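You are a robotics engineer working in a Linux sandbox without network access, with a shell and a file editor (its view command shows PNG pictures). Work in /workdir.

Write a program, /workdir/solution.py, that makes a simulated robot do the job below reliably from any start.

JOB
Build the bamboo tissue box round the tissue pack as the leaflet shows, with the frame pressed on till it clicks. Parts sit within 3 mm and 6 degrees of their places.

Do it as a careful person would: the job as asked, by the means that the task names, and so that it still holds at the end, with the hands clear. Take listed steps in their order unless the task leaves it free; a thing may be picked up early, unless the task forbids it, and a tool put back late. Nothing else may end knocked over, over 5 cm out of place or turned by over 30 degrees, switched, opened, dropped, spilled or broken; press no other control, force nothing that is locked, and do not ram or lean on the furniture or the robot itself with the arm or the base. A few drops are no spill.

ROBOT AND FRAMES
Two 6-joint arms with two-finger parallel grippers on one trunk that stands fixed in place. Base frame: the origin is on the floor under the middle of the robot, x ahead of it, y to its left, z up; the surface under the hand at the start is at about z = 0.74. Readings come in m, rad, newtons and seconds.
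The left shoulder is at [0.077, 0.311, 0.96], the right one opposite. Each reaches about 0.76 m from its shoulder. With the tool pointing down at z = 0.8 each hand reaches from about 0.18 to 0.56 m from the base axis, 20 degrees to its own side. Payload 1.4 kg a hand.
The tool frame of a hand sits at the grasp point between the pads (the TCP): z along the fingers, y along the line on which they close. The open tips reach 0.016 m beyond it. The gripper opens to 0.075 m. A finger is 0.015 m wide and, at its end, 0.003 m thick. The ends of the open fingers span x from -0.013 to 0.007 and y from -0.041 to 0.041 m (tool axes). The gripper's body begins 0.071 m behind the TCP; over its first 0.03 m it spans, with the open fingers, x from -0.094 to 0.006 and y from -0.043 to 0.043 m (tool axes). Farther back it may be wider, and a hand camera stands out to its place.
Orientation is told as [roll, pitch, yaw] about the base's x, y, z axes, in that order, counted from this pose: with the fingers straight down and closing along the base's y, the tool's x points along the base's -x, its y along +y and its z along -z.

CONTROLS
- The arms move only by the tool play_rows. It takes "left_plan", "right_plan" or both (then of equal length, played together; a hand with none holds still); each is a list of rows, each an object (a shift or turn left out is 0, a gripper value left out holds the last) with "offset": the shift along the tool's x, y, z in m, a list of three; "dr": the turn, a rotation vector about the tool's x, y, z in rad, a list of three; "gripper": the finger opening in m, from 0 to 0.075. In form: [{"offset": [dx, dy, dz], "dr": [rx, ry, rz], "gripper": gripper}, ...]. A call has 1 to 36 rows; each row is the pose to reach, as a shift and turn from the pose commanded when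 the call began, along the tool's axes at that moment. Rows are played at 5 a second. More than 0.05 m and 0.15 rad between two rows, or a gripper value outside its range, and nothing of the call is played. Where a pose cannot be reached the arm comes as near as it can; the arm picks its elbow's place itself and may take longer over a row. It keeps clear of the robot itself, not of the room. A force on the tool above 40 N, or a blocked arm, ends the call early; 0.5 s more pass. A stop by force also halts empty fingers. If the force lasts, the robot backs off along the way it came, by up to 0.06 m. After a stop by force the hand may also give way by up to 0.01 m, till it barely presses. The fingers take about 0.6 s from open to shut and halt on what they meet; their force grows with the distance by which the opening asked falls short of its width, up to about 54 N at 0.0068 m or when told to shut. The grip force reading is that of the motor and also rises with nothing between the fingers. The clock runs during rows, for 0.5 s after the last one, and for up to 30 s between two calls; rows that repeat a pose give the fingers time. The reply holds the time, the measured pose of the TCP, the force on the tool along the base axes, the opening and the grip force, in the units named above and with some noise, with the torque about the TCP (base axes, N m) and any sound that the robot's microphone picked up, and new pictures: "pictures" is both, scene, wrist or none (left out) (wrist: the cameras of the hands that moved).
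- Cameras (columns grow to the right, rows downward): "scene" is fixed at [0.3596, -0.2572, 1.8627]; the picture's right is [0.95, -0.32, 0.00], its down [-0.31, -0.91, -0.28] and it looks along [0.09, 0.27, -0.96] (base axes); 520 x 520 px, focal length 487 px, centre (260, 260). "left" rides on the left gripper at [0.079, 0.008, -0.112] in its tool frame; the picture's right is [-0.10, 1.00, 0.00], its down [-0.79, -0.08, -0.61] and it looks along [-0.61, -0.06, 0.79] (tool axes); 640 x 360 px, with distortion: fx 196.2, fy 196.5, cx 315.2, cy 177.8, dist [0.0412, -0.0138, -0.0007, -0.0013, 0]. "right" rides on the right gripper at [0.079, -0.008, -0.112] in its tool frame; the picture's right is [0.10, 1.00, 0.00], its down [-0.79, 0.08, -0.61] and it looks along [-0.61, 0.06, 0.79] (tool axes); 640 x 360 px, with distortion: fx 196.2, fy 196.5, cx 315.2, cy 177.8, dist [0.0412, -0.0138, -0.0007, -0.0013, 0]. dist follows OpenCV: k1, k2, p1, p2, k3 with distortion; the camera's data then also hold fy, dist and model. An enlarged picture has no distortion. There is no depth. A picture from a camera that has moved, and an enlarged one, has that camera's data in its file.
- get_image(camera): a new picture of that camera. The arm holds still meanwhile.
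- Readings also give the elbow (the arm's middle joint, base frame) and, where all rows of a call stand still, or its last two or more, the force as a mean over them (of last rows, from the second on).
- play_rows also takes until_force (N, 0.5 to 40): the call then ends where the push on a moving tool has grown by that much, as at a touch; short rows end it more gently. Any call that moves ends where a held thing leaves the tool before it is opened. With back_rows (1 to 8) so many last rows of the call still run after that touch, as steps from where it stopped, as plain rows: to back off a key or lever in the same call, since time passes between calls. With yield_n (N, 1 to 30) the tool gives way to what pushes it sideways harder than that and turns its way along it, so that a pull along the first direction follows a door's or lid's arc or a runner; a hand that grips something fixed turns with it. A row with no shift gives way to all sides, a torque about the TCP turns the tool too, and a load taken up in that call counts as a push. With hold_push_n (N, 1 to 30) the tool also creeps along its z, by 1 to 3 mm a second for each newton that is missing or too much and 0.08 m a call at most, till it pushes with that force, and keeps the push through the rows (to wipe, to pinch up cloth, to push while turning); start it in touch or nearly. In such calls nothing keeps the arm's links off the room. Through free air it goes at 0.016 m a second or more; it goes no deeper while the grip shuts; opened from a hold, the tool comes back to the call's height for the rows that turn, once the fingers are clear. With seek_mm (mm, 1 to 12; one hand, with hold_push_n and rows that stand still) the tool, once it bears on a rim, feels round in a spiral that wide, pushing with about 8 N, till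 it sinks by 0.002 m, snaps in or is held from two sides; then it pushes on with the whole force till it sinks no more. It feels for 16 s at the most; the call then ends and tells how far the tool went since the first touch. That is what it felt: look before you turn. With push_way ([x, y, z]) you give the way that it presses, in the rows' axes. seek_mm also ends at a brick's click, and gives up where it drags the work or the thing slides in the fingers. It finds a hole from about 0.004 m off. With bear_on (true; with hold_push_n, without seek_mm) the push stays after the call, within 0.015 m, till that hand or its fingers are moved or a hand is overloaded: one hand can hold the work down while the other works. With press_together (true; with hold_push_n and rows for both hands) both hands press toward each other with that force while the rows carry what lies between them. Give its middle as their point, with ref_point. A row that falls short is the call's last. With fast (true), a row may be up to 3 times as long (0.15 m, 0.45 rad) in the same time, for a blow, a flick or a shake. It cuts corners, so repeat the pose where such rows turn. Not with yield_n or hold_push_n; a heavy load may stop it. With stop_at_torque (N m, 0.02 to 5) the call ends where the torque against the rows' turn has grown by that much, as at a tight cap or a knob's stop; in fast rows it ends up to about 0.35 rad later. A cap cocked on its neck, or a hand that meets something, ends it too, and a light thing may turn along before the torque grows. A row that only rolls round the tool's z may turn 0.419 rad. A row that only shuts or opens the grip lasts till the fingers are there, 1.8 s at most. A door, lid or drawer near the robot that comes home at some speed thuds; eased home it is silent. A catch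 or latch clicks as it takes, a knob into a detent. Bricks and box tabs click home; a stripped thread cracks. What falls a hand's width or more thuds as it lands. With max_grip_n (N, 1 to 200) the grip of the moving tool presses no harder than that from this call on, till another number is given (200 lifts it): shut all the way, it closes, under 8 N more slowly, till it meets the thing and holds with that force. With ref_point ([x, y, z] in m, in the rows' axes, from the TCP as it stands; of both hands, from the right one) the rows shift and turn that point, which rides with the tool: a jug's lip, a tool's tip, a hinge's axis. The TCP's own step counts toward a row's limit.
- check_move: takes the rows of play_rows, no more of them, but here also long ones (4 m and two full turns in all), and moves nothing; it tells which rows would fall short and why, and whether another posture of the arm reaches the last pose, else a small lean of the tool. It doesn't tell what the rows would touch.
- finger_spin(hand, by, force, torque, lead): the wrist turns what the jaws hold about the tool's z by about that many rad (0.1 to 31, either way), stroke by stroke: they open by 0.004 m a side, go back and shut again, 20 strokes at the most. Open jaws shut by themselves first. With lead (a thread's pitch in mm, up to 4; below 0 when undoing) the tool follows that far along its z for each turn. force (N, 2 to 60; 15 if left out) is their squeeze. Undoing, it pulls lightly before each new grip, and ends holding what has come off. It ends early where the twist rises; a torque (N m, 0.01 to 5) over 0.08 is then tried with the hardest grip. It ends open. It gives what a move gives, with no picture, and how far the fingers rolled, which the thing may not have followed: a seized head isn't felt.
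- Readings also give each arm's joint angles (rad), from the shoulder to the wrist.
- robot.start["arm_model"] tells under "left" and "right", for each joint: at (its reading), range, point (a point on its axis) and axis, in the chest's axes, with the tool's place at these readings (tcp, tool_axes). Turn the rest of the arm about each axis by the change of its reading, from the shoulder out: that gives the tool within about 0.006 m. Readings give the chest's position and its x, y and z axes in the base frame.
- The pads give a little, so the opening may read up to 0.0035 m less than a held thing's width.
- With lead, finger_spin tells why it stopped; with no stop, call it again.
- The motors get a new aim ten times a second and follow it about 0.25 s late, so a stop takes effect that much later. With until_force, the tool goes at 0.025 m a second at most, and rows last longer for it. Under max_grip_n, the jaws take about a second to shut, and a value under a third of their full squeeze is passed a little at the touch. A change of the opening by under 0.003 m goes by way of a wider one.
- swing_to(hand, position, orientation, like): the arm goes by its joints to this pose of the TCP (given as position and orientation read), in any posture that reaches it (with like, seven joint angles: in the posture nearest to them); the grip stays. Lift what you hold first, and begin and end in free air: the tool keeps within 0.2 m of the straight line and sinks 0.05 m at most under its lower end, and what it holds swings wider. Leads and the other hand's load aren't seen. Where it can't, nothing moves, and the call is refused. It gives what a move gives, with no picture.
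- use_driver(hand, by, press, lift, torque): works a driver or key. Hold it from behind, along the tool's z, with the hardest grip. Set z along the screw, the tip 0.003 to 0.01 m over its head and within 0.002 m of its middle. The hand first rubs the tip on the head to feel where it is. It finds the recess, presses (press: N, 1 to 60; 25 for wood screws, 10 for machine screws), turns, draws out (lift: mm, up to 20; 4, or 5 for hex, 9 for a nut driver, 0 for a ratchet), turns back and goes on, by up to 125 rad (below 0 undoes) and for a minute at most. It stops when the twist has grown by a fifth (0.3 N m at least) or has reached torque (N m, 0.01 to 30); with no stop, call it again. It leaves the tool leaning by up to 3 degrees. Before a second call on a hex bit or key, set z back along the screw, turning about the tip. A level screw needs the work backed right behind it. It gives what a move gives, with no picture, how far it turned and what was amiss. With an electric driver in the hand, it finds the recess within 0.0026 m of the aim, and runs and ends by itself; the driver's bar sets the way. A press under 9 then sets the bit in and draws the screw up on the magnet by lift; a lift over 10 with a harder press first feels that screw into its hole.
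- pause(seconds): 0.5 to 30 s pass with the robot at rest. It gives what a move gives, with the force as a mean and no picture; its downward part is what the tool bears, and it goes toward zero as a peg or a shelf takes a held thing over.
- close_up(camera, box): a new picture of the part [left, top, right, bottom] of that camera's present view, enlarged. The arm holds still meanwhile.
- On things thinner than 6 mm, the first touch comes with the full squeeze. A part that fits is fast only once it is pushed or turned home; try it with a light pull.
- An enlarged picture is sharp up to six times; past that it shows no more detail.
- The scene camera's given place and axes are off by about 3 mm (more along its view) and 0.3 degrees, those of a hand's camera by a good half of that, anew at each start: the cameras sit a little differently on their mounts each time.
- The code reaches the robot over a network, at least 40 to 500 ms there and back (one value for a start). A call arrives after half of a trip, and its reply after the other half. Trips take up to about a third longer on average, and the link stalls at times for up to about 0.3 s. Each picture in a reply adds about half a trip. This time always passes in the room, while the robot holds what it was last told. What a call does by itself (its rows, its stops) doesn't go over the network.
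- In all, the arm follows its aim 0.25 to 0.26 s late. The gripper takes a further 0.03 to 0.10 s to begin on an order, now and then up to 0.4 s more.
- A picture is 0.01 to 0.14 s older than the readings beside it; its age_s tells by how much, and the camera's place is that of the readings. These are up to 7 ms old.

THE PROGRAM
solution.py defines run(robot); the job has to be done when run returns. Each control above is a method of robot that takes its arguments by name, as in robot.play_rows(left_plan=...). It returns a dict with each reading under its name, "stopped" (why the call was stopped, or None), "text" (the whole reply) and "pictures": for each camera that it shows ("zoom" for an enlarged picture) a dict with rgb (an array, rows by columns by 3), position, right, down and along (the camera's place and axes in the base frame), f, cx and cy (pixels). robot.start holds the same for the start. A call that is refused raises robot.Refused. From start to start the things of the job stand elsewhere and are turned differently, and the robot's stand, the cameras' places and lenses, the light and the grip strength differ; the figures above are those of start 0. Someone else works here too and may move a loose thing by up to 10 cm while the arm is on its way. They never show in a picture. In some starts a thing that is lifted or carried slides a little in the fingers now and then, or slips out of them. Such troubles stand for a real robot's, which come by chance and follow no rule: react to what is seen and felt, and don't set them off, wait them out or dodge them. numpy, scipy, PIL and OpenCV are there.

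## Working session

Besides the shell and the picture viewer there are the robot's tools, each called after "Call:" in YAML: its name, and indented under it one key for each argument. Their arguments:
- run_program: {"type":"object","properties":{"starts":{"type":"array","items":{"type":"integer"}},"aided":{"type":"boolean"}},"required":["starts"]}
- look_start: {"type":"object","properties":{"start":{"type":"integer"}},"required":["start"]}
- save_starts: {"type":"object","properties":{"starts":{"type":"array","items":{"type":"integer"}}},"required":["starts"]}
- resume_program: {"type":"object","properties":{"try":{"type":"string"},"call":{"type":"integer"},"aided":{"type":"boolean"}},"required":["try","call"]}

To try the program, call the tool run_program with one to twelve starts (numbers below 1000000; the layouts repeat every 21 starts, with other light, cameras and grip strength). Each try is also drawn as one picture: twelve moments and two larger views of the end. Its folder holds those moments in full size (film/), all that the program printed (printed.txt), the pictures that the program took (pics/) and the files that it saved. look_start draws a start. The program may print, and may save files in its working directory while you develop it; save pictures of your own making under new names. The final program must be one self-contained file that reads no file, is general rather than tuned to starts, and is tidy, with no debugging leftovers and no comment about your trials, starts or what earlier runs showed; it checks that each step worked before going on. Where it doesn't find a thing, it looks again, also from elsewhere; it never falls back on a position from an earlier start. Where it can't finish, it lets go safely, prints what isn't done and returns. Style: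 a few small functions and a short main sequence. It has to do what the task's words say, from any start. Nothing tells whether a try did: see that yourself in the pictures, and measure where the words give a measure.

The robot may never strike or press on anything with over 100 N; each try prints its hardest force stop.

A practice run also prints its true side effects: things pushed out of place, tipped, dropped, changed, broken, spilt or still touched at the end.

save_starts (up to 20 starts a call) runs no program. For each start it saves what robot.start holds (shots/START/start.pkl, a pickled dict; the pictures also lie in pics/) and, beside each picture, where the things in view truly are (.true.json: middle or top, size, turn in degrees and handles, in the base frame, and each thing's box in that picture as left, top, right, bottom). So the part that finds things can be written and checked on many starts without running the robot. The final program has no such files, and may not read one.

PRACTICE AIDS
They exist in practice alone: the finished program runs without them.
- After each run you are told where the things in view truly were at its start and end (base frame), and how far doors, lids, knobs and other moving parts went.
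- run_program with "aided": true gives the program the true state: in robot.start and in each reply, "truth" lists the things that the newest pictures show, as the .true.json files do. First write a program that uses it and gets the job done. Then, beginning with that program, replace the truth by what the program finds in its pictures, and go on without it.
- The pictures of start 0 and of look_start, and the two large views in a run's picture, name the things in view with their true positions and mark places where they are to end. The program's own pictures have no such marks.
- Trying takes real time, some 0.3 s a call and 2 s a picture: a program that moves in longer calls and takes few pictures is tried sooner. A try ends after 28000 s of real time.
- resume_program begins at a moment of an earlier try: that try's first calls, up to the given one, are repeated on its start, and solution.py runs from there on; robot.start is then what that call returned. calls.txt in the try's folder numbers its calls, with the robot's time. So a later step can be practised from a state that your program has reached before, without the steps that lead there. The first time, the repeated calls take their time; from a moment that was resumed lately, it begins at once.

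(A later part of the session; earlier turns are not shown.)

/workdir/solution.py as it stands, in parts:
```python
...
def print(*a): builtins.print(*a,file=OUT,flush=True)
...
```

```bash
cd /workdir && cat src/e_arm.py
```

```text
# ---------------------------------------------------------------- an arm that learns where its hand truly is

CRUISE = TABLE + 0.128
PLATFORM = np.array([0.17, 0.48, 0.865])
WIDE_OPEN = 0.075
ERROR_SPREAD = np.r_[[0.025] * 3, [0.05] * 3, [0.012] * 3, 0.006, 0.015, 0.002, [0.002] * 3, [0.008] * 3]
MODEL_NOISE = np.diag([0.0013] * 3 + [0.006] * 3) ** 2
OUTERMOST = np.vstack([HOUSING, blades(WIDE_OPEN)])
OUTERMOST = OUTERMOST[ConvexHull(OUTERMOST).vertices]
STICKING = np.array([0.0007] * 3 + [0.002] * 3)
IN_HAND = np.array([0.0006, 0.0003, 0.0004, 0.006, 0.012, 0.006])
SLID, PUSHED = np.array([0.004, 0.0003, 0.004, 0.006, 0.06, 0.006]), np.array([0.012, 0.012, 0, 0, 0, 0.15])
PARKS = {"back": (0.01, 0.58, 0.97), "aside": (0.19, 0.67, 0.95), "laden": (0.29, 0.47, 0.93)}


def read_pose(reply, hand):
    return pose(reply[hand + "_position"], Rotation.from_euler("xyz", reply[hand + "_orientation"]).as_matrix() @ DOWN)


def tool_at(position, yaw=0.0, tilt=0.0, lean=0.0):
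    """A tool pose from fingers-down: tilted about the closing line, leant across it, then turned."""
    return pose(position, rot(Z * yaw) @ rot(X * lean) @ rot(-Y * tilt) @ DOWN)


class Arm:
    """Poses given to an arm are true ones; it converts them with a model of its errors fitted to its pictures."""

    def __init__(self, robot, bench, hand):
        self.robot, self.bench, self.hand = robot, bench, hand
        self.reading = self.command = read_pose(robot.start, hand)
        self.lens = robot.start["pictures"][hand]
        self.mount = inv(self.reading) @ camera_pose(self.lens)
        self.gap, self.force, self.heard = WIDE_OPEN, np.zeros(3), ""
        self.load, self.grasp, self.grip, self.first_grip = None, None, None, None
        self.lag, self.adrift, self.parked, self.view = np.zeros(6), True, None, None
        self.shots, self.residue, self.covariance = [], np.zeros(6), np.diag(ERROR_SPREAD ** 2)
        self.set_errors(np.zeros(len(ERROR_SPREAD)))

    # the model: offsets of the joints, a shift that the joints share, a lean of the shoulder, an offset of the tool

    def set_errors(self, errors):
        shoulder = pose(SHOULDER[self.hand])
        self.errors = errors
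        self.root = shoulder @ pose(matrix=rot(errors[9:12])) @ inv(shoulder)
        self.end = nudged(np.eye(4), errors[12:])

    def model(self, q):
        """The tool's pose at these readings, and how it changes with the errors."""
        shares = joint_shares(self.hand, q)
        tool, points, axes = chain(self.hand, q + self.errors[:6] + shares @ self.errors[6:9])
        tool = self.root @ tool @ self.end
        joints = twists(tool, apply(self.root, points), axes @ self.root[:3, :3].T)
        own_axes = np.kron(np.eye(2), tool[:3, :3].T)
        return tool, np.vstack([joints, shares.T @ joints, twists(tool, SHOULDER[self.hand], np.eye(3)), own_axes]).T

    def learn(self, reading, tool, noise):
        q = inverse(self.hand, reading)[0]
        self.shots.append((q, tool, inv(MODEL_NOISE + noise)))
        for _ in range(2):
            information, pull = np.diag(ERROR_SPREAD ** -2.0), -self.errors / ERROR_SPREAD ** 2
            for angles, seen, weight in self.shots:
                expected, rates = self.model(angles)
                information = information + rates.T @ weight @ rates
                pull = pull + rates.T @ weight @ gap_between(seen, expected)
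            self.covariance = inv(information)
            self.set_errors(self.errors + self.covariance @ pull)
        self.residue = gap_between(tool, self.model(q)[0])

    def true(self, reading):
        return nudged(self.model(inverse(self.hand, reading)[0])[0], self.residue)

    @property
    def tool(self):
        return self.true(self.reading)

    def joints(self, tool, rounds=0):
        """The readings for a tool pose, refined in rounds, and the room left: in rad at the joints' ends, in dm of reach."""
        bare, shift = inv(self.root) @ nudged(tool, -self.residue) @ inv(self.end), self.errors[6:9]
        out = tool[:3, 3] - SHOULDER[self.hand]
        gain = shift[:2] @ out[:2] / norm(out[:2])
        q, spare = inverse(self.hand, shifted(bare, -shift), abs(gain))
        q = q - self.errors[:6]
        for _ in range(rounds):
            q = inverse(self.hand, bare, abs(gain) - gain)[0] - self.errors[:6] - joint_shares(self.hand, q) @ shift
        return q, min((q - Q_LOW).min(), (Q_HIGH - q).min(), 10 * (spare - 0.001))

    def room(self, tool):
        """The room left at a pose; none if the hand would meet the platform or the arm's own foot."""
        q, room = self.joints(tool)
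        if room < -0.02 or tool[0, 3] > 0.38:
            return room
        points = apply(forward(self.hand, q), OUTERMOST)
        foot = norm(points[:, :2] - SHOULDER[self.hand][:2], axis=1) < 0.09
        return -1.0 if foot.any() or (np.abs(points) < PLATFORM).all(axis=1).any() else room

    # free space

    def fits(self, tool, gap, relief):
        """Whether the hand and the forearm keep clear of the things at this pose."""
        if not (relief.clears(apply(tool, blades(gap))) and relief.clears(apply(tool, HOUSING), wide=True)):
            return False
        elbow, wrist, hand = chain(self.hand, inverse(self.hand, tool)[0])[1][2:5]
        spine = np.vstack([np.linspace(wrist, hand, 4), np.linspace(wrist, (wrist + elbow) / 2, 6)])
        return relief.clears((spine[:, None] + LINK).reshape(-1, 3), wide=True)

    def within_reach(self, tool, room=0.03):
        """This pose, drawn toward the shoulder or away from it as far as needed."""
        inward = (SHOULDER[self.hand] - tool[:3, 3]) * (1, 1, 0)
        inward *= math.copysign(1 / norm(inward), norm(inward) - 0.38)
        return next((t for t in (shifted(tool, inward * d) for d in np.arange(0, 0.2, 0.005)) if self.room(t) > room), None)

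    def way_up(self, tool, cargo):
        """Poses that raise the hand, and these points riding with it, above everything on the table."""
        rise = CRUISE - apply(tool, np.vstack([OUTERMOST, cargo]))[:, 2].min()
        poses = [tool]
        for _ in range(math.ceil(rise / 0.015)):
            poses.append(self.within_reach(shifted(poses[-1], Z * 0.015), 0.0))
            if poses[-1] is None:
                return None
        return poses

    def cargo(self):
        return apply(self.grip, np.vstack(self.load.shape.corners)) if self.load else np.zeros((0, 3))

    # moving

    def note(self, reply):
        self.reading, self.gap = read_pose(reply, self.hand), reply[self.hand + "_finger_gap"]
        self.force = np.array(reply.get(self.hand + "_mean force", reply[self.hand + "_force"]))
        self.heard += " ".join(line for line in reply["text"].splitlines() if line.startswith("heard"))
        if self.load:
            self.load.pose = self.tool @ self.grip
        return reply

    def closed_on(self, grasp):
        return max(0.001, grasp.width - 0.006) < self.gap < grasp.width + 0.004

    def check_hold(self):
        if self.load and not self.closed_on(self.grasp):
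            body, self.load = self.load, None
            self.bench.drop(body)
            self.set_gap(self.grasp.gap)
            raise Trouble(f"the {body.kind} slipped out")

    def play(self, readings, gap=None, **options):
        """Plays poses as they are read; tells why it stopped, if it did."""
        self.parked = None
        for first in range(0, len(readings), 36):
            way = [self.command] + readings[first:first + 36]
            steps = [inv(self.command) @ reading for reading in way[1:]]
            rows = [{"offset": step[:3, 3].tolist(), "dr": rotvec(step).tolist()} for step in steps]
            if gap is not None:
                rows[0]["gripper"] = float(gap)
            reply = self.note(self.robot.play_rows(**{self.hand + "_plan": rows}, **options))
            self.command = way[-1]
            if "is now the measured one" in reply["text"]:
                self.command, self.adrift = self.reading, True
            elif reply["stopped"] or "out of reach" in reply["text"]:
                passed = [t for pair in zip(way, way[1:]) for t in between(*pair, 0.0005, 0.005)]
                self.command, self.adrift = min(passed, key=lambda t: norm(gap_between(t, self.reading) / STICKING)), True
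            self.check_hold()
            if reply["stopped"]:
                return reply["stopped"]
        return None

    def follow(self, poses, pace=0.04, rest=0, gap=None, **options):
        readings = [self.command]
        for tool in poses:
            q, room = self.joints(tool, 4)
            if room < -0.1:
                raise Trouble("the way is out of reach")
            readings += between(readings[-1], forward(self.hand, np.clip(q, Q_LOW, Q_HIGH)), pace, 0.14)
        return self.play(readings[1:] + readings[-1:] * rest, gap, **options)

    def line(self, goal, pace=0.02, **options):
        return self.follow(between(self.true(self.command), goal, pace), **options)

    def note_lag(self):
        """Notes, in free air, how far the hand hangs off its command, leaving out what is mere sticking."""
        lag = gap_between(self.true(self.command), self.tool)
        self.lag = lag - np.clip(lag, -STICKING, STICKING)

    def steer(self, goal, pace=0.004, **options):
        return self.line(nudged(goal, self.lag), pace, **options)

    def feel(self, goal, force):
        """Steers on till something holds the hand; a stop from which it gets on again was mere friction."""
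        for _ in range(4):
            start = self.reading
            if not self.steer(goal, until_force=force):
                return True
            if norm(self.reading[:3, 3] - start[:3, 3]) < 0.002:
                break
        return False

    def set_gap(self, gap, **options):
        self.play([self.command], gap, **options)

    def settle(self, reading):
        """Commands a pose outright, in free air, so that the command is known again."""
        angles = Rotation.from_matrix(reading[:3, :3] @ DOWN).as_euler("xyz")
        self.note(self.robot.swing_to(hand=self.hand, position=reading[:3, 3].tolist(), orientation=angles.tolist()))
        self.command, self.adrift = reading, False

    def travel(self, goal, gap=None):
        """Goes up, across above everything, and down to the goal."""
        cargo = self.cargo()
        up, down = self.way_up(self.true(self.command), cargo), self.way_up(goal, cargo)
        if not (up and down):
            raise Trouble("no way up")
        start, end = self.joints(up[-1], 4)[0], self.joints(down[-1], 4)[0]
        count = math.ceil((np.abs(end - start).max() + np.abs(end - start).sum()) / 0.24)
        across = [nudged(self.model(q)[0], self.residue) for q in np.linspace(start, end, count + 1)[1:-1]]
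        across = [(self.way_up(tool, cargo) or [tool])[-1] for tool in across]
        rise, onward = up[2::2] + up[-1:], across + down[-1:] + down[-3:0:-2] + [goal, goal]
        if gap is None or len(up) == 1:
            stopped = self.follow(rise + onward, gap=gap)
        else:
            stopped = self.follow(rise) or self.follow(onward, gap=gap)
        if stopped:
            raise Trouble(stopped)
        if self.adrift:
            self.settle(self.command)
        self.note_lag()

    def park(self, place="back"):
        position = np.array(PARKS["laden" if self.load else place]) * (1, SIDE[self.hand], 1)
        out = position - SHOULDER[self.hand]
        if self.parked != place:
            self.travel(tool_at(position, math.atan2(out[1], out[0])))
            self.parked = place

    # looking

    def overview(self):
        return self.picture(apply(self.tool @ self.mount, [Z]), 640)

    def picture(self, points, least=160):
        """An enlarged view of these points, taken at rest."""
        self.note(self.robot.pause(seconds=0.5))
        self.check_hold()
        local = apply(inv(self.tool @ self.mount), points)
        pixels = self.lens["f"] * local[:, :2] / np.maximum(local[:, 2:], 0.02) + (self.lens["cx"], self.lens["cy"])
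        box = box_round(np.vstack([pixels - 20, pixels + 20]), np.array([640, 360]), least, 16 / 9)
        picture = self.robot.close_up(camera=self.hand, box=box)["pictures"]["zoom"]
        self.given = inv(self.reading) @ camera_pose(picture)  # DEBUG
        return View(picture, self.tool @ self.mount)

    def find_fingers(self):
        """Finds where the camera sits on the hand, from the fingertips in its picture."""
        view = self.picture(apply(self.tool, [(0, -0.045, 0.01), (0, 0.045, 0.01)]), 150)
        hand = gripper(self.tool, WIDE_OPEN)
        fit = Fit(view, hand, [Freedom(hand, self.tool, (0.0025, 0.0025, 0.0025, 0, 0, 0))])
        print("fingers", self.hand, round(fit.support(*hand), 2), fit.amount * 2.5, mm(gap_between(self.given, self.mount)))  # DEBUG
        if fit.support(*hand) < 0.6:
            return False
        offset = inv(self.tool) @ fit.motions()[0] @ self.tool
        self.mount = inv(offset) @ self.mount
        self.shots = [(q, seen @ offset, weight) for q, seen, weight in self.shots]
        return True

    def fit(self, view, things, focus, doubt, loose):
        """Fits the things and the part in hand; the first freedom stands for the error in the hand's own pose."""
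        tool, held = self.tool, [self.load] if self.load else []
        freedoms = [Freedom(things, pose(tool[:3, 3]), doubt)]
        freedoms += [Freedom(self.bench.group(body), body.pose, loose.get(body, slack(body))) for body in things]
        freedoms += [Freedom(held, tool, loose.get(body, IN_HAND)) for body in held]
        return Fit(view, things + held + gripper(tool, self.gap), freedoms, [body for body in focus if body.kind in PANELS])

    def look(self, *focus, loose=(), least=320):
        """Fits the things in view to a picture of the focus; tells whether each of the focus was found."""
        view = self.picture(np.vstack([body.points() for body in focus]), least)
        tool, rates, loose = self.tool, self.model(inverse(self.hand, self.reading)[0])[1], dict(loose)
        in_view = [body.base or body for body in self.bench.bodies if body in focus or view.inside(view.project(body.points()), -30).any()]
        things = [body for body in self.bench.without(self.load) if (body.base or body) in in_view]
        things.sort(key=lambda body: body.base is not None)
        doubt = np.linalg.cholesky(rates @ self.covariance @ rates.T + MODEL_NOISE)
        if self.load:
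            self.load.pose = tool @ self.first_grip
        fit = self.fit(view, things, focus, doubt, loose)
        for body in [body for body in focus if not body.base and not body.fallen and body not in loose]:
            group = self.bench.group(body)
            for spread, enough in ((SLID, 1.0), (3 * SLID, 0.55)) if body is self.load else ((PUSHED, 0.8),):
                if fit.support(*group) > enough:
                    break
                wider = {**loose, body: spread}
                other = self.fit(view, things, focus, doubt, wider)
                print("   wide", body.kind, round(fit.support(*group), 2), round(other.support(*group), 2), round(other.score - fit.score, 1), mm(gap_between(inv(tool) @ other.pose_of(body), inv(tool) @ body.pose)))  # DEBUG
                risen = body is self.load and body.kind not in PANELS and other.pose_of(body)[2, 3] > fit.pose_of(body)[2, 3]
                if other.support(*group) > fit.support(*group) + (0.3 if risen else 0.1) and other.score > fit.score + 3:
                    print("SHIFTED", body.kind)  # DEBUG
                    fit, loose = other, wider
        record(self, fit, focus)  # DEBUG
        needed = [0.3 if body is self.load else 0.62 if loose.get(body) is PUSHED else 0.45 for body in focus]
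        if any(fit.support(*self.bench.group(body)) < share for body, share in zip(focus, needed)):
            return False
        back = inv(fit.motions()[0])
        found = [body for body in things if body in focus or not body.base and fit.support(*self.bench.group(body)) > 0.45]
        for body, at in [(body, back @ fit.pose_of(body)) for body in found]:
            self.bench.shift(body, at)
            if body.fallen and body in focus:
                self.bench.rest(body, body.points().mean(axis=0) - view.camera[:3, 3])
        if things:
            self.learn(self.reading, back @ tool, doubt @ inv(fit.information)[:6, :6] @ doubt.T)
        if self.load:
            self.grip = inv(tool) @ fit.pose_of(self.load)
            self.first_grip = self.grip if self.load in loose else self.first_grip
            self.load.pose = self.tool @ self.grip
        self.view, view.camera = view, self.tool @ self.mount
        return True

    def calibrate(self):
        """Looks at the nearest things in several postures."""
        shoulder, fingers = SHOULDER[self.hand], False
        things = self.bench.all("stand", "rack", "board", "frame") or self.bench.bodies
        things = sorted(things, key=lambda body: norm(body.pose[:3, 3] - shoulder))[:2]
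        postures = ((0, 0, 0), (1.4, 0, 0), (1.2, 0.2, -0.4), (0, 0.4, 0), (-1.4, 0, 0), (0.3, 0, 0), (-0.6, 0.2, 0))
        for (roll, tilt, lean), thing in zip(postures, itertools.cycle(things)):
            way = thing.pose[:3, 3] - shoulder
            tool = tool_at((0, 0, 0), math.atan2(way[1], way[0]) + roll * SIDE[self.hand], tilt, lean * SIDE[self.hand])
            camera = tool @ self.mount
            aim = camera[:3, 3] + camera[:3, 2] * (camera[2, 3] + 0.17) / -camera[2, 2]
            tool = shifted(tool, thing.pose[:3, 3] - aim)
            tool = self.within_reach(shifted(tool, X * max(0.0, 0.22 - tool[0, 3])), 0.15)
            if tool is None:
                continue
            self.travel(tool, gap=WIDE_OPEN)
            fingers = fingers or self.find_fingers()
            self.look(thing, least=480)
            if fingers and len(self.shots) >= 5:
                return
        if len(self.shots) < 3:
            raise Trouble(f"the {self.hand} hand's camera does not find the kit")
```

```bash
cd /workdir && cat src/f_plan.py
```

```text
# ---------------------------------------------------------------- planning grasps and moves

Grasp = namedtuple("Grasp", "tool width gap cost")
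Move = namedtuple("Move", "arm grasp place cost")
Pull = namedtuple("Pull", "arm tool stroke")

# For each hold: quarter turns, offset across the part, width there, opening, height of the tips, slides along it, cost.
HOLDS = {
    "board": [((0,), 0, 72, 75, 16, (0, 10, 20), 0)],
    "pack": [((0,), 0, 58, 71, 22, (0, 17, 34), 0)],
    "post": [((0, 1), 0, 20, 34, 48, (0,), 0)],
    "plate": [((0,), 0, 56, 66, 1.5, (0, 15, 30), 0), ((0, 2), 21, 14, 30, 1.5, (0,), 0.2)],
    "short": [((0,), 0, 4, 16, 61, (0, 12, 24), 0)],
    "long": [((0,), 0, 4, 16, 61, (0, 18, 36), 0)],
    "frame": [((0, 2), 49.5, 21, 36, 1.5, (0, 16, 32), 0), ((1, 3), 64.5, 21, 36, 1.5, (0, 18), 0.2)],
    "lid": [((0, 2), 30, 32, 48, 7.5, (0,), 0), ((1, 3), 45, 32, 50, 7.5, (0,), 0.5)],
    "rack": [((0, 2), 72.9, 14.2, 17.1, 13.5, (0, 24, 48), 0)],
    "stand": [((0,), 0, 50, 66, 6, (0, 55, 100), 0)],
}
TILTS = (0, 0.2, 0.4, 0.55, 0.7, 0.8, 0.95, -0.2, -0.4)
HOOKS = ((0, 0), (0.3, 0), (0.55, 0), (0.75, 0), (0.6, 1.57), (0.6, -1.57), (0.8, 1.57), (0.8, -1.57), (0.92, 1.57),
         (0.92, -1.57), (1.02, 1.4), (1.02, -1.4), (1.1, 1.3), (1.1, -1.3))
HOLDERS = {"post": "stand", "short": "rack", "long": "rack"}
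WORK_AREA = np.array([(0.19, -0.58), (0.9, 0.58)])
HANDIEST = np.array([0.3, 0.0])
EASY = 0.7


def on_tips(point, tool, tips=blades(0.0)):
    """The tool, turned as it is, with the lowest edge of its shut fingers, or of other tips, at this point."""
    tips = tips @ tool[:3, :3].T
    lowest = tips[tips[:, 2] < tips[:, 2].min() + 0.0005]
    return pose(point - np.r_[lowest[:, :2].mean(axis=0), lowest[:, 2].min()], tool[:3, :3])


@functools.cache
def grasps(kind):
    """The ways to hold a part, in its own frame."""
    out = []
    for quarters, offset, width, gap, height, slides, cost in HOLDS[kind]:
        for quarter, slide, flip, tilt in itertools.product(quarters, {s * d for d in slides for s in (-1, 1)}, (0, 1), TILTS):
            tool = tool_at((0, 0, 0), flip * math.pi, tilt)
            tool = shifted(pose((0, 0, on_tips(np.zeros(3), tool)[2, 3]), tool[:3, :3]), np.array([slide, offset, height]) / 1000)
            tool = shifted(tool, -tool[:3, 2] * (1, 1, 0) * (0.002 if kind == "post" else 0.009))
            out.append(Grasp(flat(0, 0, 0, quarter * math.pi / 2) @ tool, width / 1000, gap / 1000, cost + tilt ** 2 + abs(slide) / 80))
    return out


@functools.cache
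def lying_grasps():
    """The ways to hold a post that lies on its side; those that slant toward its peg can stand it up."""
    lying, turns = pose(Z * 0.01, rot(Y * math.pi / 2)), itertools.product((0, math.pi), (0.8, 0.7, 0.55, 0.3, 0, -0.4, -0.5))
    tools = [on_tips(np.array([0.042, 0, 0.003]), tool_at((0, 0, 0), yaw, tilt)) for yaw, tilt in turns]
    return [Grasp(inv(turned(lying, quarter)) @ tool, 0.02, 0.036, 0.5) for quarter in range(4) for tool in tools]


def free_spot(kind, at, relief):
    points = apply(at, hull_points(kind))
    points[:, 2] = TABLE + 0.006
    return relief.clears(points, wide=True) and ((points[:, :2] > WORK_AREA[0]) & (points[:, :2] < WORK_AREA[1])).all()


def accessible(arm, kind, at, grasp, relief):
    """Whether the arm can bring the part down to this pose from above, or take it up from there."""
    tool, cargo = at @ grasp.tool, apply(inv(grasp.tool), hull_points(kind))
    if not arm.fits(tool, grasp.gap, relief):
        return False
    way = arm.way_up(tool, cargo)
    if way is None:
        return False
    for lower, upper in zip(way, way[1:]):
        drawn_in = np.abs(upper - tool)[:2, 3].max() > 1e-6
        if drawn_in and not all(relief.clears(apply(t, cargo), wide=True) and arm.fits(t, grasp.gap, relief) for t in (lower, upper)):
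            return False
    return True


def catches(body, way):
    """Points behind those top edges of a part by which it can be drawn this way, each with its distance from the edge."""
    edges = body.shape.edges
    edges = edges[(np.abs(edges[:, [5, 8]]).max(axis=1) < 0.01) & (edges[:, 11] > 0.5) & (edges[:, 2] > 0.005)][::2]
    points, normals = apply(body.pose, edges[:, :3]), edges[:, 6:9] @ body.pose[:3, :3].T
    askew = np.abs(np.cross(points - body.pose[:3, 3], way)[:, 2]) / 0.03 + 8 * (1 + normals @ way)
    return [(points[k] + normals[k] * back - Z * depth, back) for k in np.argsort(askew)[:(askew < 1.3).sum()]
            for back, depth in ((0.008, 0.006), (0.014, 0.006), (0.019, 0.005))]


def distance(point, *hands):
    """How far a point lies from the shoulder of this hand, or else from the nearer one."""
    return min(norm(point[:2] - SHOULDER[hand][:2]) for hand in hands or SHOULDER)


def tightness(room):
    return 2.5 * max(0.0, 0.25 - room) if room > 0.035 else math.inf


class Planner:
    """Chooses arms, grasps and places from what the bench holds."""

    def __init__(self, bench, arms):
        self.bench, self.arms, self.site = bench, arms, flat(*HANDIEST, TABLE, math.pi / 4)

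    def choose_site(self):
        """Finds the handiest place for the box that the stand and the rack leave free."""
        relief = Relief(self.bench.all(*HOLDERS.values()))
        relief.wide = grown(relief.wide, 0.02)
        shifts = sorted(itertools.product(np.arange(0, 0.13, 0.01), np.arange(-0.14, 0.15, 0.01)), key=norm)
        sites = (flat(*(HANDIEST + shift), TABLE, math.pi / 4) for shift in shifts)
        self.site = next((at for at in sites if free_spot("board", at, relief)), self.site)

    def on_site(self, body):
        relief = Relief([body])
        relief.wide = grown(relief.wide, 0.012)
        return not free_spot("board", self.site, relief)

    def relief(self, body):
        return Relief(self.bench.without(*self.bench.group(body), *(arm.load for arm in self.arms)))

    def ranked(self, kind, at):
        """Each arm's grasps that are within its reach at this pose, the easiest first."""
        options = lying_grasps() if kind == "post" and not upright(at) else grasps(kind)
        moves = [Move(arm, grasp, at, grasp.cost + tightness(arm.room(at @ grasp.tool))) for arm in self.arms for grasp in options]
        return sorted((move for move in moves if move.cost < math.inf), key=lambda move: move.cost)

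    def takes(self, kind, at, relief):
        return (move for move in self.ranked(kind, at) if accessible(move.arm, kind, at, move.grasp, relief))

    def holds(self, body):
        """The grasp in which a part is held, or else those in which it can be taken."""
        held = [Move(arm, arm.grasp, None, 0.0) for arm in self.arms if arm.load is body]
        return held or list(self.takes(body.kind, body.pose, self.relief(body)))

    def carry(self, body, places, takes):
        """The easiest way to bring a part to one of these places in one grasp, or None."""
        relief = self.relief(body)
        moves = [take._replace(place=at, cost=take.cost + tightness(take.arm.room(at @ take.grasp.tool))) for take in takes for at in places]
        moves = sorted((move for move in moves if move.cost < math.inf), key=lambda move: move.cost)
        return next((move for move in moves if accessible(move.arm, body.kind, move.place, move.grasp, relief)), None)

    def spots(self, body):
        """Free places in a part's holder, or on the table if it has none."""
        if body.kind not in HOLDERS:
            return self.table_spots(body)
        holder, others = self.bench.all(HOLDERS[body.kind])[0], self.bench.without(body)
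        homes = [part.pose for part in as_packed(holder.kind, holder.pose)[1:]]
        homes = [at for at in homes if all(norm(at[:3, 3] - other.pose[:3, 3]) > 0.015 for other in others)]
        return [turned(at, quarter) for at in homes for quarter in range(0, 4, 1 if body.kind == "post" else 2)]

    def table_spots(self, body):
        """Free places on the table for a part, or for a post on its side, those that are handy for an arm first."""
        relief = Relief(self.bench.without(body))
        attitude = inv(levelled(body.pose)) @ landed("post", body.pose, Z, []) if body.kind == "post" else np.eye(4)
        relief.wide = grown(relief.wide, 0.016)
        grid = itertools.product(np.arange(0.26, 0.56, 0.04), np.arange(-0.48, 0.5, 0.04), np.arange(12) * math.pi / 6)
        spots = [flat(x, y, TABLE, yaw) @ attitude for x, y, yaw in grid if norm(self.site[:2, 3] - (x, y)) > 0.21]
        spots = [at for at in spots if free_spot(body.kind, at, relief)]
        return sorted(spots, key=lambda at: abs(distance(at[:3, 3]) - 0.38) + 0.3 * norm(at[:3, 3] - body.pose[:3, 3]))

    def stage(self, body, places, limit, takes):
        """A move to a free spot from which the part can go on to one of these places at less than the given cost."""
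        relief = self.relief(body)
        finals = [move for at in places for move in self.ranked(body.kind, at)
                  if move.cost < limit and accessible(move.arm, body.kind, at, move.grasp, relief)]
        for spot in self.spots(body)[:400] if takes and finals else ():
            onward = (m for m in finals if m.cost + tightness(m.arm.room(spot @ m.grasp.tool)) < limit)
            move = self.carry(body, [spot], takes[:12])
            if move and any(accessible(m.arm, body.kind, spot, m.grasp, relief) for m in onward):
                return move
        return None

    def stand_up(self, post):
        """A move that brings a lying post into its stand, else one that lays it where it can be stood up; or None."""
        takes, holes, relief = self.holds(post), self.spots(post), self.relief(post)
        turns = filter(None, (self.carry(post, [spot], takes) for spot in self.table_spots(post)[:400]))
        turns = (move for move in turns if self.carry(post, holes, [t for t in self.takes("post", move.place, relief) if t.cost < EASY]))
        return self.carry(post, holes, takes) or next(turns, None)

    def slides(self, body):
        """Shifts over the table, toward the robot or sideways, that meet nothing."""
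        relief = self.relief(body)
        for way in (rot(Z * k * math.pi / 12) @ X for k in range(5, 20)):
            shifts = (way * length for length in np.arange(0.015, 0.25, 0.015))
            yield from itertools.takewhile(lambda shift: free_spot(body.kind, shifted(body.pose, shift), relief), shifts)

    def nearer(self, body):
        """Shifts of a part's holder that bring the part within reach, short ones to easy grasps first."""
        group = self.bench.group(body.base)
        options = [(shift, self.ranked(body.kind, shifted(body.pose, shift))[:8]) for shift in self.slides(body.base)]
        for shift, moves in sorted((pair for pair in options if pair[1]), key=lambda pair: pair[1][0].cost + 5 * norm(pair[0])):
            relief = Relief(self.bench.without(*group) + [Body(b.kind, shifted(b.pose, shift)) for b in group if b is not body])
            if any(accessible(move.arm, body.kind, move.place, move.grasp, relief) for move in moves):
                yield shift

    def handier(self, body, places):
        """Shifts of a part's holder after which the part is easily carried to one of these places."""
        for shift in itertools.islice(self.nearer(body), 40):
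            move = self.carry(body, places, self.ranked(body.kind, shifted(body.pose, shift))[:8])
            if move and move.cost < 0.7 * EASY:
                yield shift

    def hook(self, body, stroke, laden):
        """A way to catch an edge of a part and draw it along, with shut fingers or what a laden arm holds; or None."""
        own, others, points = Relief([body]), self.relief(body), catches(body, stroke / norm(stroke))
        tips = apply(laden.grip, laden.load.shape.edges[:, :3]) if laden else blades(0.0)
        arms = [arm for arm in ([laden] if laden else self.arms) if distance(body.pose[:3, 3], arm.hand) < distance(body.pose[:3, 3]) + 0.08]
        for (pitch, roll), arm, (point, back) in itertools.product(HOOKS, arms, points):
            out = body.pose[:3, 3] - SHOULDER[arm.hand]
            tool = on_tips(point, tool_at((0, 0, 0), math.atan2(out[1], out[0]), pitch) @ flat(0, 0, 0, roll), tips)
            whole = stroke * (1 + back / norm(stroke))
            path = [shifted(tool, whole * share) for share in np.linspace(0, 1, 6)]
            if (all(arm.room(t) > 0.03 for t in path) and own.clears(apply(tool, tips)) and arm.way_up(tool, tips)
                    and all(arm.fits(t, 0.0, others) and others.clears(apply(t, tips)) for t in path)):
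                return Pull(arm, tool, whole)
        return None

    def pull(self, body, laden=None):
        """A stroke that takes a part well along a free way to where it is easily grasped, with the hand upright if it can be."""
        relief = self.relief(body)
        grid = np.array(list(itertools.product(np.arange(-0.3, 0.05, 0.02), np.arange(-0.22, 0.23, 0.02), [0])))
        grid = grid[[free_spot(body.kind, shifted(body.pose, shift), relief) for shift in grid]]
        takes = (next(self.takes(body.kind, shifted(body.pose, shift), relief), None) for shift in grid)
        costs, steps = np.array([take.cost if take else math.inf for take in takes]), norm(grid - grid[:, None], axis=2)
        for _ in range(25):
            costs = np.where(steps < 0.03, costs + 5 * steps, math.inf).min(axis=1, initial=math.inf)

        def left(shift):
            hops = norm(grid - shift, axis=1)
            return (costs + 5 * hops)[hops < 0.025].min(initial=10 + 5 * distance(body.pose[:3, 3] + shift))

        strokes = [shift for shift in self.slides(body) if norm(shift) < 0.095 and left(shift) < left(np.zeros(3)) - 0.04]
        pulls = ((stroke, self.hook(body, stroke, laden)) for stroke in sorted(strokes, key=left))
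        pulls = itertools.islice(((left(stroke) + 4 * pull.tool[2, 2], pull) for stroke, pull in pulls if pull), 5)
        return min(pulls, key=lambda pair: pair[0], default=(0, None))[1]

    def remote(self, body):
        """Whether a part lies so far off that bare fingers would hardly catch it."""
        if distance(body.pose[:3, 3]) < 0.68 or self.holds(body):
            return False
        pull = self.pull(body)
        return pull is None or -pull.tool[2, 2] < math.cos(0.85)

    def tow(self, holder, shifts):
        """A move that slides a stand or a rack by the first of these shifts that an arm can manage, or None."""
        takes, relief = list(self.takes(holder.kind, holder.pose, Relief(self.bench.without(holder)))), self.relief(holder)
        for shift in shifts if takes else ():
            way = between(holder.pose, shifted(holder.pose, shift), 0.02)
            move = self.carry(holder, way[-1:], takes)
            if move and all(move.arm.fits(at @ move.grasp.tool, move.grasp.gap, relief) for at in way):
                return move
        return None
```

```bash
cd /workdir && cat src/g_steps.py
```

```text
# ---------------------------------------------------------------- handling one part

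SQUEEZE = {"pack": 20}
SETTLED = (0.002, 0.002, 0.002, 0.02, 0.02, 0.04)

# For each seat, in mm, four heights over its bottom: its rim, where a try pushes to, where the part has entered, and where
# it may be let go; then the play along and across the part. With FREE play, nothing but the aim sets the part.
Seat = namedtuple("Seat", "rim probe entered home along across")
FREE = 9
SEATS = {kind: Seat(*np.array(sizes) / 1000) for kind, sizes in {
    "pack": (6, -1, 3, 3, FREE, 1.5), "post": (10, 3, 6, 5, 1.1, 1.1), "plate": (0, -2, 5, 5, FREE, FREE),
    "short": (75, 69.5, 72.5, 25, 2, 0.6), "long": (75, 69.5, 72.5, 25, 2, 0.6), "frame": (8, 3, 7, 7, 1.5, 1.5),
    "lid": (6, 0, 3, 3, 2, 2), "rack": (14, 5, 11.5, 8, 2, 0.7)}.items()}


def seat_in(base, kind):
    return SEATS["rack" if base.kind == "rack" else kind]


def unguided(kind):
    return np.array([SEATS[kind].along, SEATS[kind].across]) == FREE / 1000


def above(arm, tool, height):
    raised = arm.within_reach(shifted(tool, Z * height), 0.01)
    if raised is None:
        raise Trouble("no room above")
    return raised


def must_see(arm, *bodies, **options):
    if not arm.look(*bodies, **options):
        raise Trouble(f"the {bodies[0].kind} is not where it was")


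def check_grooves(arm, post):
    found = find_grooves(arm.view, post, arm.bench.without(post) + gripper(arm.tool, arm.gap), 0.02)[1]
    axis = 0 if upright(post.pose) else 2
    if found[:3, axis] @ post.pose[:3, axis] < 0.5:
        post.pose = found
        if post is arm.load:
            arm.grip = arm.first_grip = inv(arm.tool) @ found
            arm.grasp = arm.grasp._replace(tool=inv(arm.grip))
        raise Trouble("the post faces another way")


def hover(arm, body, hold, gap):
    """Brings the hand over a pose on a part, looking at it from high up and again from near."""
    for least in (400, 320):
        before = body.pose
        way, others = arm.way_up(body.pose @ hold, arm.cargo()), Relief(arm.bench.without(arm.load, *arm.bench.group(body)))
        if way is None or arm.room(way[0]) < 0 or not arm.fits(way[0], gap, others):
            raise Trouble(f"the {body.kind} has been moved")
        if least == 400:
            arm.travel(way[-1], gap=None if arm.load else gap)
            must_see(arm, body.base or body, least=least)
        else:
            arm.follow(way[:1:-1] or way[-1:], pace=0.02, rest=1)
            arm.note_lag()
            must_see(arm, body, least=least)
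    if norm(gap_between(body.pose, before)[:2]) > 0.01:
        raise Trouble(f"the {body.kind} has been moved")
    if body.kind == "post":
        check_grooves(arm, body)


def descend(arm, body, hold):
    """Lowers the fingers round a part; if one of them lands on it, they try again a little to either side."""
    strays = []
    for aside in (0, 0, 0.0012, -0.0012, 0.0022, -0.0022, 0):
        goal = body.pose @ hold @ pose(Y * (aside - np.mean(strays or 0)))
        arm.steer(above(arm, goal, 0.016 if strays else 0.024))
        arm.feel(goal, 12)
        miss = gap_between(arm.tool, goal)
        strays.append(miss[:3] @ goal[:3, 1])
        print("   at", mm(miss), body.kind, round((inv(body.pose @ hold) @ arm.tool)[1, 3] * 1000, 1), aside)  # DEBUG
        if miss[2] < 0.0032:
            return
        arm.steer(above(arm, goal, miss[2] + 0.006))
        if miss[2] > 0.009:
            break
    raise Trouble(f"the fingers met something above the {body.kind}")


def grip(arm, body, grasp):
    hover(arm, body, grasp.tool, grasp.gap)
    descend(arm, body, grasp.tool)
    arm.set_gap(0.0, max_grip_n=SQUEEZE.get(body.kind, 200))
    if not arm.closed_on(grasp):
        arm.set_gap(grasp.gap)
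        raise Trouble(f"the fingers did not close on the {body.kind}")
    arm.grasp = grasp


def pick(body, move):
    arm, lift = move.arm, 0.008 + (seat_in(body.base, body.kind).rim if body.base else 0.014 * body.fallen)
    grip(arm, body, move.grasp)
    miss = gap_between(inv(arm.tool) @ body.pose @ move.grasp.tool, np.eye(4)) * (1, 0, 1, 0, 1, 0)
    arm.grip = arm.first_grip = nudged(np.eye(4), miss) @ inv(move.grasp.tool)
    arm.load, body.base, body.fallen = body, None, False
    arm.line(shifted(arm.true(arm.command), Z * lift), pace=0.005)
    if arm.look(body) and body.kind == "post" and not upright(body.pose):
        check_grooves(arm, body)


def release(arm):
    arm.load = None
    arm.set_gap(arm.grasp.gap)
    arm.line(above(arm, arm.tool, 0.03), pace=0.01)


def set_down(arm, place):
    body = arm.load
    arm.travel(above(arm, place @ inv(arm.grip), 0.015))
    arm.look(body)
    arm.feel(shifted(place, -Z * 0.002) @ inv(arm.grip), 8)
    if body.points()[:, 2].min() > TABLE + 0.005 + 0.006 * (body.kind == "lid"):
        raise Trouble(f"something lies under the {body.kind}")
    release(arm)
    body.pose, body.fallen = landed(body.kind, body.pose, Z, []), body.kind in HOLDERS
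    if not body.fallen:
        must_see(arm, body, loose={body: PUSHED / 4})


class Search:
    """Guesses at how far a seat lies off the aim (along, across, turned), weighed by the tries that missed it."""

    def __init__(self, kind, seat):
        half = np.vstack(SHAPES[kind].corners).max(axis=0)
        self.play = np.vstack([(np.array([1, 0, s * half[1]]) / seat.along, np.array([0, 1, s * half[0]]) / seat.across) for s in (-1, 1)])
        self.guesses = np.random.default_rng(0).standard_t(3, (800, 3)) * (0.0005, 0.0005, 0.005)
        self.weights, self.aim, self.strays = np.ones(800), np.zeros(3), [np.zeros(3)]

    def fits(self, offset):
        return np.abs((self.guesses - offset) @ self.play.T).max(axis=1) < 1

    def missed(self, tried):
        """Aims anew at the likeliest guess, allowing for how the hand has strayed from its aims."""
        self.weights *= np.where(self.fits(tried), 0.15, 0.99)
        self.strays.append(tried - self.aim)
        self.aim = max(self.guesses, key=lambda guess: self.weights @ self.fits(guess) - norm(guess[:2]) * 1000) - np.mean(self.strays, axis=0)


def lower_in(arm, base, place):
    """Tries about a seat till the part in hand sinks into it."""
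    body, levels = arm.load, seat_in(base, arm.load.kind)
    search, trim, foot = Search(body.kind, levels), np.zeros(3), np.vstack(body.shape.corners) * (1, 1, 0)

    def goal(height, offset=(0, 0, 0)):
        return base.pose @ place @ flat(offset[0], offset[1], height, offset[2]) @ inv(arm.grip)

    def miss():
        return gap_between(inv(base.pose @ place) @ body.pose, np.eye(4))[[0, 1, 5]]

    def sinks(height, enough, offset, **options):
        arm.steer(goal(height, offset), **options)
        print("   down", round(height * 1000), "top", round(apply(inv(base.pose @ place) @ body.pose, foot)[:, 2].max() * 1000, 1), "off", mm(np.r_[offset[:2], 0, 0, 0, offset[2]])[[0, 1, 5]], mm(gap_between(inv(base.pose @ place) @ body.pose, np.eye(4))), arm.force)  # DEBUG
        return apply(inv(base.pose @ place) @ body.pose, foot)[:, 2].max() < enough

    arm.travel(above(arm, goal(levels.rim), 0.025))
    must_see(arm, base, body)
    for attempt in range(7 if body.kind in PANELS else 12):
        if arm.steer(goal(levels.rim + 0.005)) or gap_between(arm.tool, goal(levels.rim))[2] > 0.011:
            raise Trouble(f"the {body.kind} meets something above its seat")
        arm.note_lag()
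        if attempt % 3 == 0 or body.kind in PANELS:
            must_see(arm, base, body)
        offset = search.aim + trim
        arm.steer(goal(levels.rim + 0.002, offset))
        tried = miss()
        print("   tried", mm(np.r_[tried[:2], 0, 0, 0, tried[2]])[[0, 1, 5]], "grip", mm(gap_between(arm.grip, inv(arm.grasp.tool))))  # DEBUG
        if sinks(levels.probe, levels.entered, offset) and sinks(-0.002, levels.home, offset, until_force=15):
            off = miss()[:2] * unguided(body.kind)
            if norm(off) < 0.001 + 0.0001 * attempt:
                return
            trim[:2] -= 0.7 * off
        else:
            search.missed(tried)
        arm.steer(goal(levels.rim + 0.005, offset))
        if arm.adrift:
            arm.settle(arm.command)
    raise Trouble(f"the {body.kind} does not go in")


def in_place(body, at):
    miss, leeway = gap_between(body.pose, at), 0.002 if unguided(body.kind).any() else 0.003
    return norm(miss[:2]) < leeway and abs(miss[2]) < min(SEATS[body.kind].home, 0.005) and norm(miss[3:]) < 0.06


def sits_well(arm, body, place):
    """Looks at a part that has been let go, if need be from farther up too."""
    base = body.base
    for rise in (0, 0.03):
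        if rise:
            arm.line(above(arm, arm.tool, rise), pace=0.01)
        body.pose = base.pose @ place
        seen = arm.look(base, body, loose={body: SETTLED})
        print("SEATED", body.kind, seen, mm(gap_between(inv(base.pose) @ body.pose, place)))  # DEBUG
        if seen and in_place(body, base.pose @ place):
            body.pose = base.pose @ place
            return True
    return False


def seat(arm, at, base):
    body, place = arm.load, inv(base.pose) @ at
    lower_in(arm, base, place)
    release(arm)
    body.base = base
    if not sits_well(arm, body, place) and body.kind != "frame":
        body.pose, body.base, body.fallen = levelled(body.pose, max(body.pose[2, 3], TABLE + place[2, 3])), None, True
        raise Trouble(f"the {body.kind} does not sit in its place")


def drag(body, pull):
    arm, hold = pull.arm, inv(body.pose) @ pull.tool
    hover(arm, body, hold, 0.0)
    descend(arm, body, hold)
    start = shifted(body.pose @ hold, -Z * 0.005)
    arm.steer(start)
    arm.feel(shifted(start, pull.stroke), 20)
    arm.line(above(arm, arm.tool, 0.03), pace=0.01)
    body.pose = shifted(body.pose, pull.stroke * (1 - 0.012 / norm(pull.stroke)))
    must_see(arm, body, loose={body: PUSHED}, least=480)


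def tow(holder, move):
    arm, shift = move.arm, move.place[:3, 3] - holder.pose[:3, 3]
    grip(arm, holder, move.grasp)
    start = arm.tool
    arm.feel(shifted(holder.pose @ move.grasp.tool, shift), 18)
    arm.bench.shift(holder, shifted(holder.pose, gap_between(arm.tool, start)[:3] * (1, 1, 0)))
    release(arm)
    must_see(arm, holder, loose={holder: PUSHED / 4}, least=400)


def let_go(arm):
    """Lowers what the hand holds till it rests on something, and opens."""
    body = arm.load
    arm.feel(shifted(arm.tool, Z * (TABLE - body.points()[:, 2].min())), 8)
    release(arm)
    arm.bench.drop(body)


def press(arm, body, hold):
    """Presses on a part with shut fingertips; the soft arm turns the depth of the command into force."""
    hover(arm, body, hold, 0.0)
    arm.steer(shifted(body.pose @ hold, Z * 0.004))
    arm.steer(shifted(body.pose @ hold, -Z * 0.015), pace=0.002, rest=2)
    arm.line(above(arm, body.pose @ hold, 0.02))
```

```bash
cd /workdir && cat > final.sh <<'EOF'
#!/bin/bash
# tidy build
cd /workdir; cat src/[a-z]_*.py | grep -v '# DEBUG$' > solution.py; python3 -m py_compile solution.py && python3 dev/lint.py solution.py
EOF
chmod +x final.sh
cat > dev/lint.py <<'EOF'
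import ast, sys, re, builtins
src=open(sys.argv[1]).read(); tree=ast.parse(src)
words=re.findall(r'[A-Za-z_]\w*', src)
from collections import Counter
loads=Counter()
for n in ast.walk(tree):
    if isinstance(n,ast.Name) and isinstance(n.ctx,ast.Load): loads[n.id]+=1
    if isinstance(n,ast.Attribute) and isinstance(n.ctx,ast.Load): loads[n.attr]+=1
defined=set(dir(builtins))
for n in ast.walk(tree):
    if isinstance(n,(ast.FunctionDef,ast.ClassDef)):
        defined.add(n.name)
        if not loads[n.name] and n.name not in('run','__init__'): print('unused def',n.name)
    if isinstance(n,ast.Name) and isinstance(n.ctx,ast.Store):
        defined.add(n.id)
    if isinstance(n,ast.arg): defined.add(n.arg)
    if isinstance(n,ast.ExceptHandler) and n.name: defined.add(n.name)
    if isinstance(n,ast.alias):
        name=(n.asname or n.name); defined.add(name)
        if not loads[name]: print('unused import',name)
    if isinstance(n,ast.Attribute) and isinstance(n.ctx,ast.Store) and not loads[n.attr]: print('unused attr',n.attr,n.lineno)
for n in ast.walk(tree):
    if isinstance(n,ast.Name) and n.id not in defined: print('undefined',n.id,n.lineno)
for n in tree.body:
    if isinstance(n,ast.Assign):
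        for t in ast.walk(n):
            if isinstance(t,ast.Name) and isinstance(t.ctx,ast.Store) and not loads[t.id]: print('unused global',t.id)
for f in ast.walk(tree):
    if isinstance(f,ast.FunctionDef):
        st={n.id for n in ast.walk(f) if isinstance(n,ast.Name) and isinstance(n.ctx,ast.Store)}|{a.arg for a in f.args.args}
        ld={n.id for n in ast.walk(f) if isinstance(n,ast.Name) and isinstance(n.ctx,ast.Load)}
        for x in st-ld-{'_','self'}: print('unused local',x,'in',f.name)
print(len(src.splitlines()),'lines; longest',max(map(len,src.splitlines())),'; prints',src.count('print('))
EOF
./final.sh
```

```text
2051 lines; longest 145 ; prints 3
```

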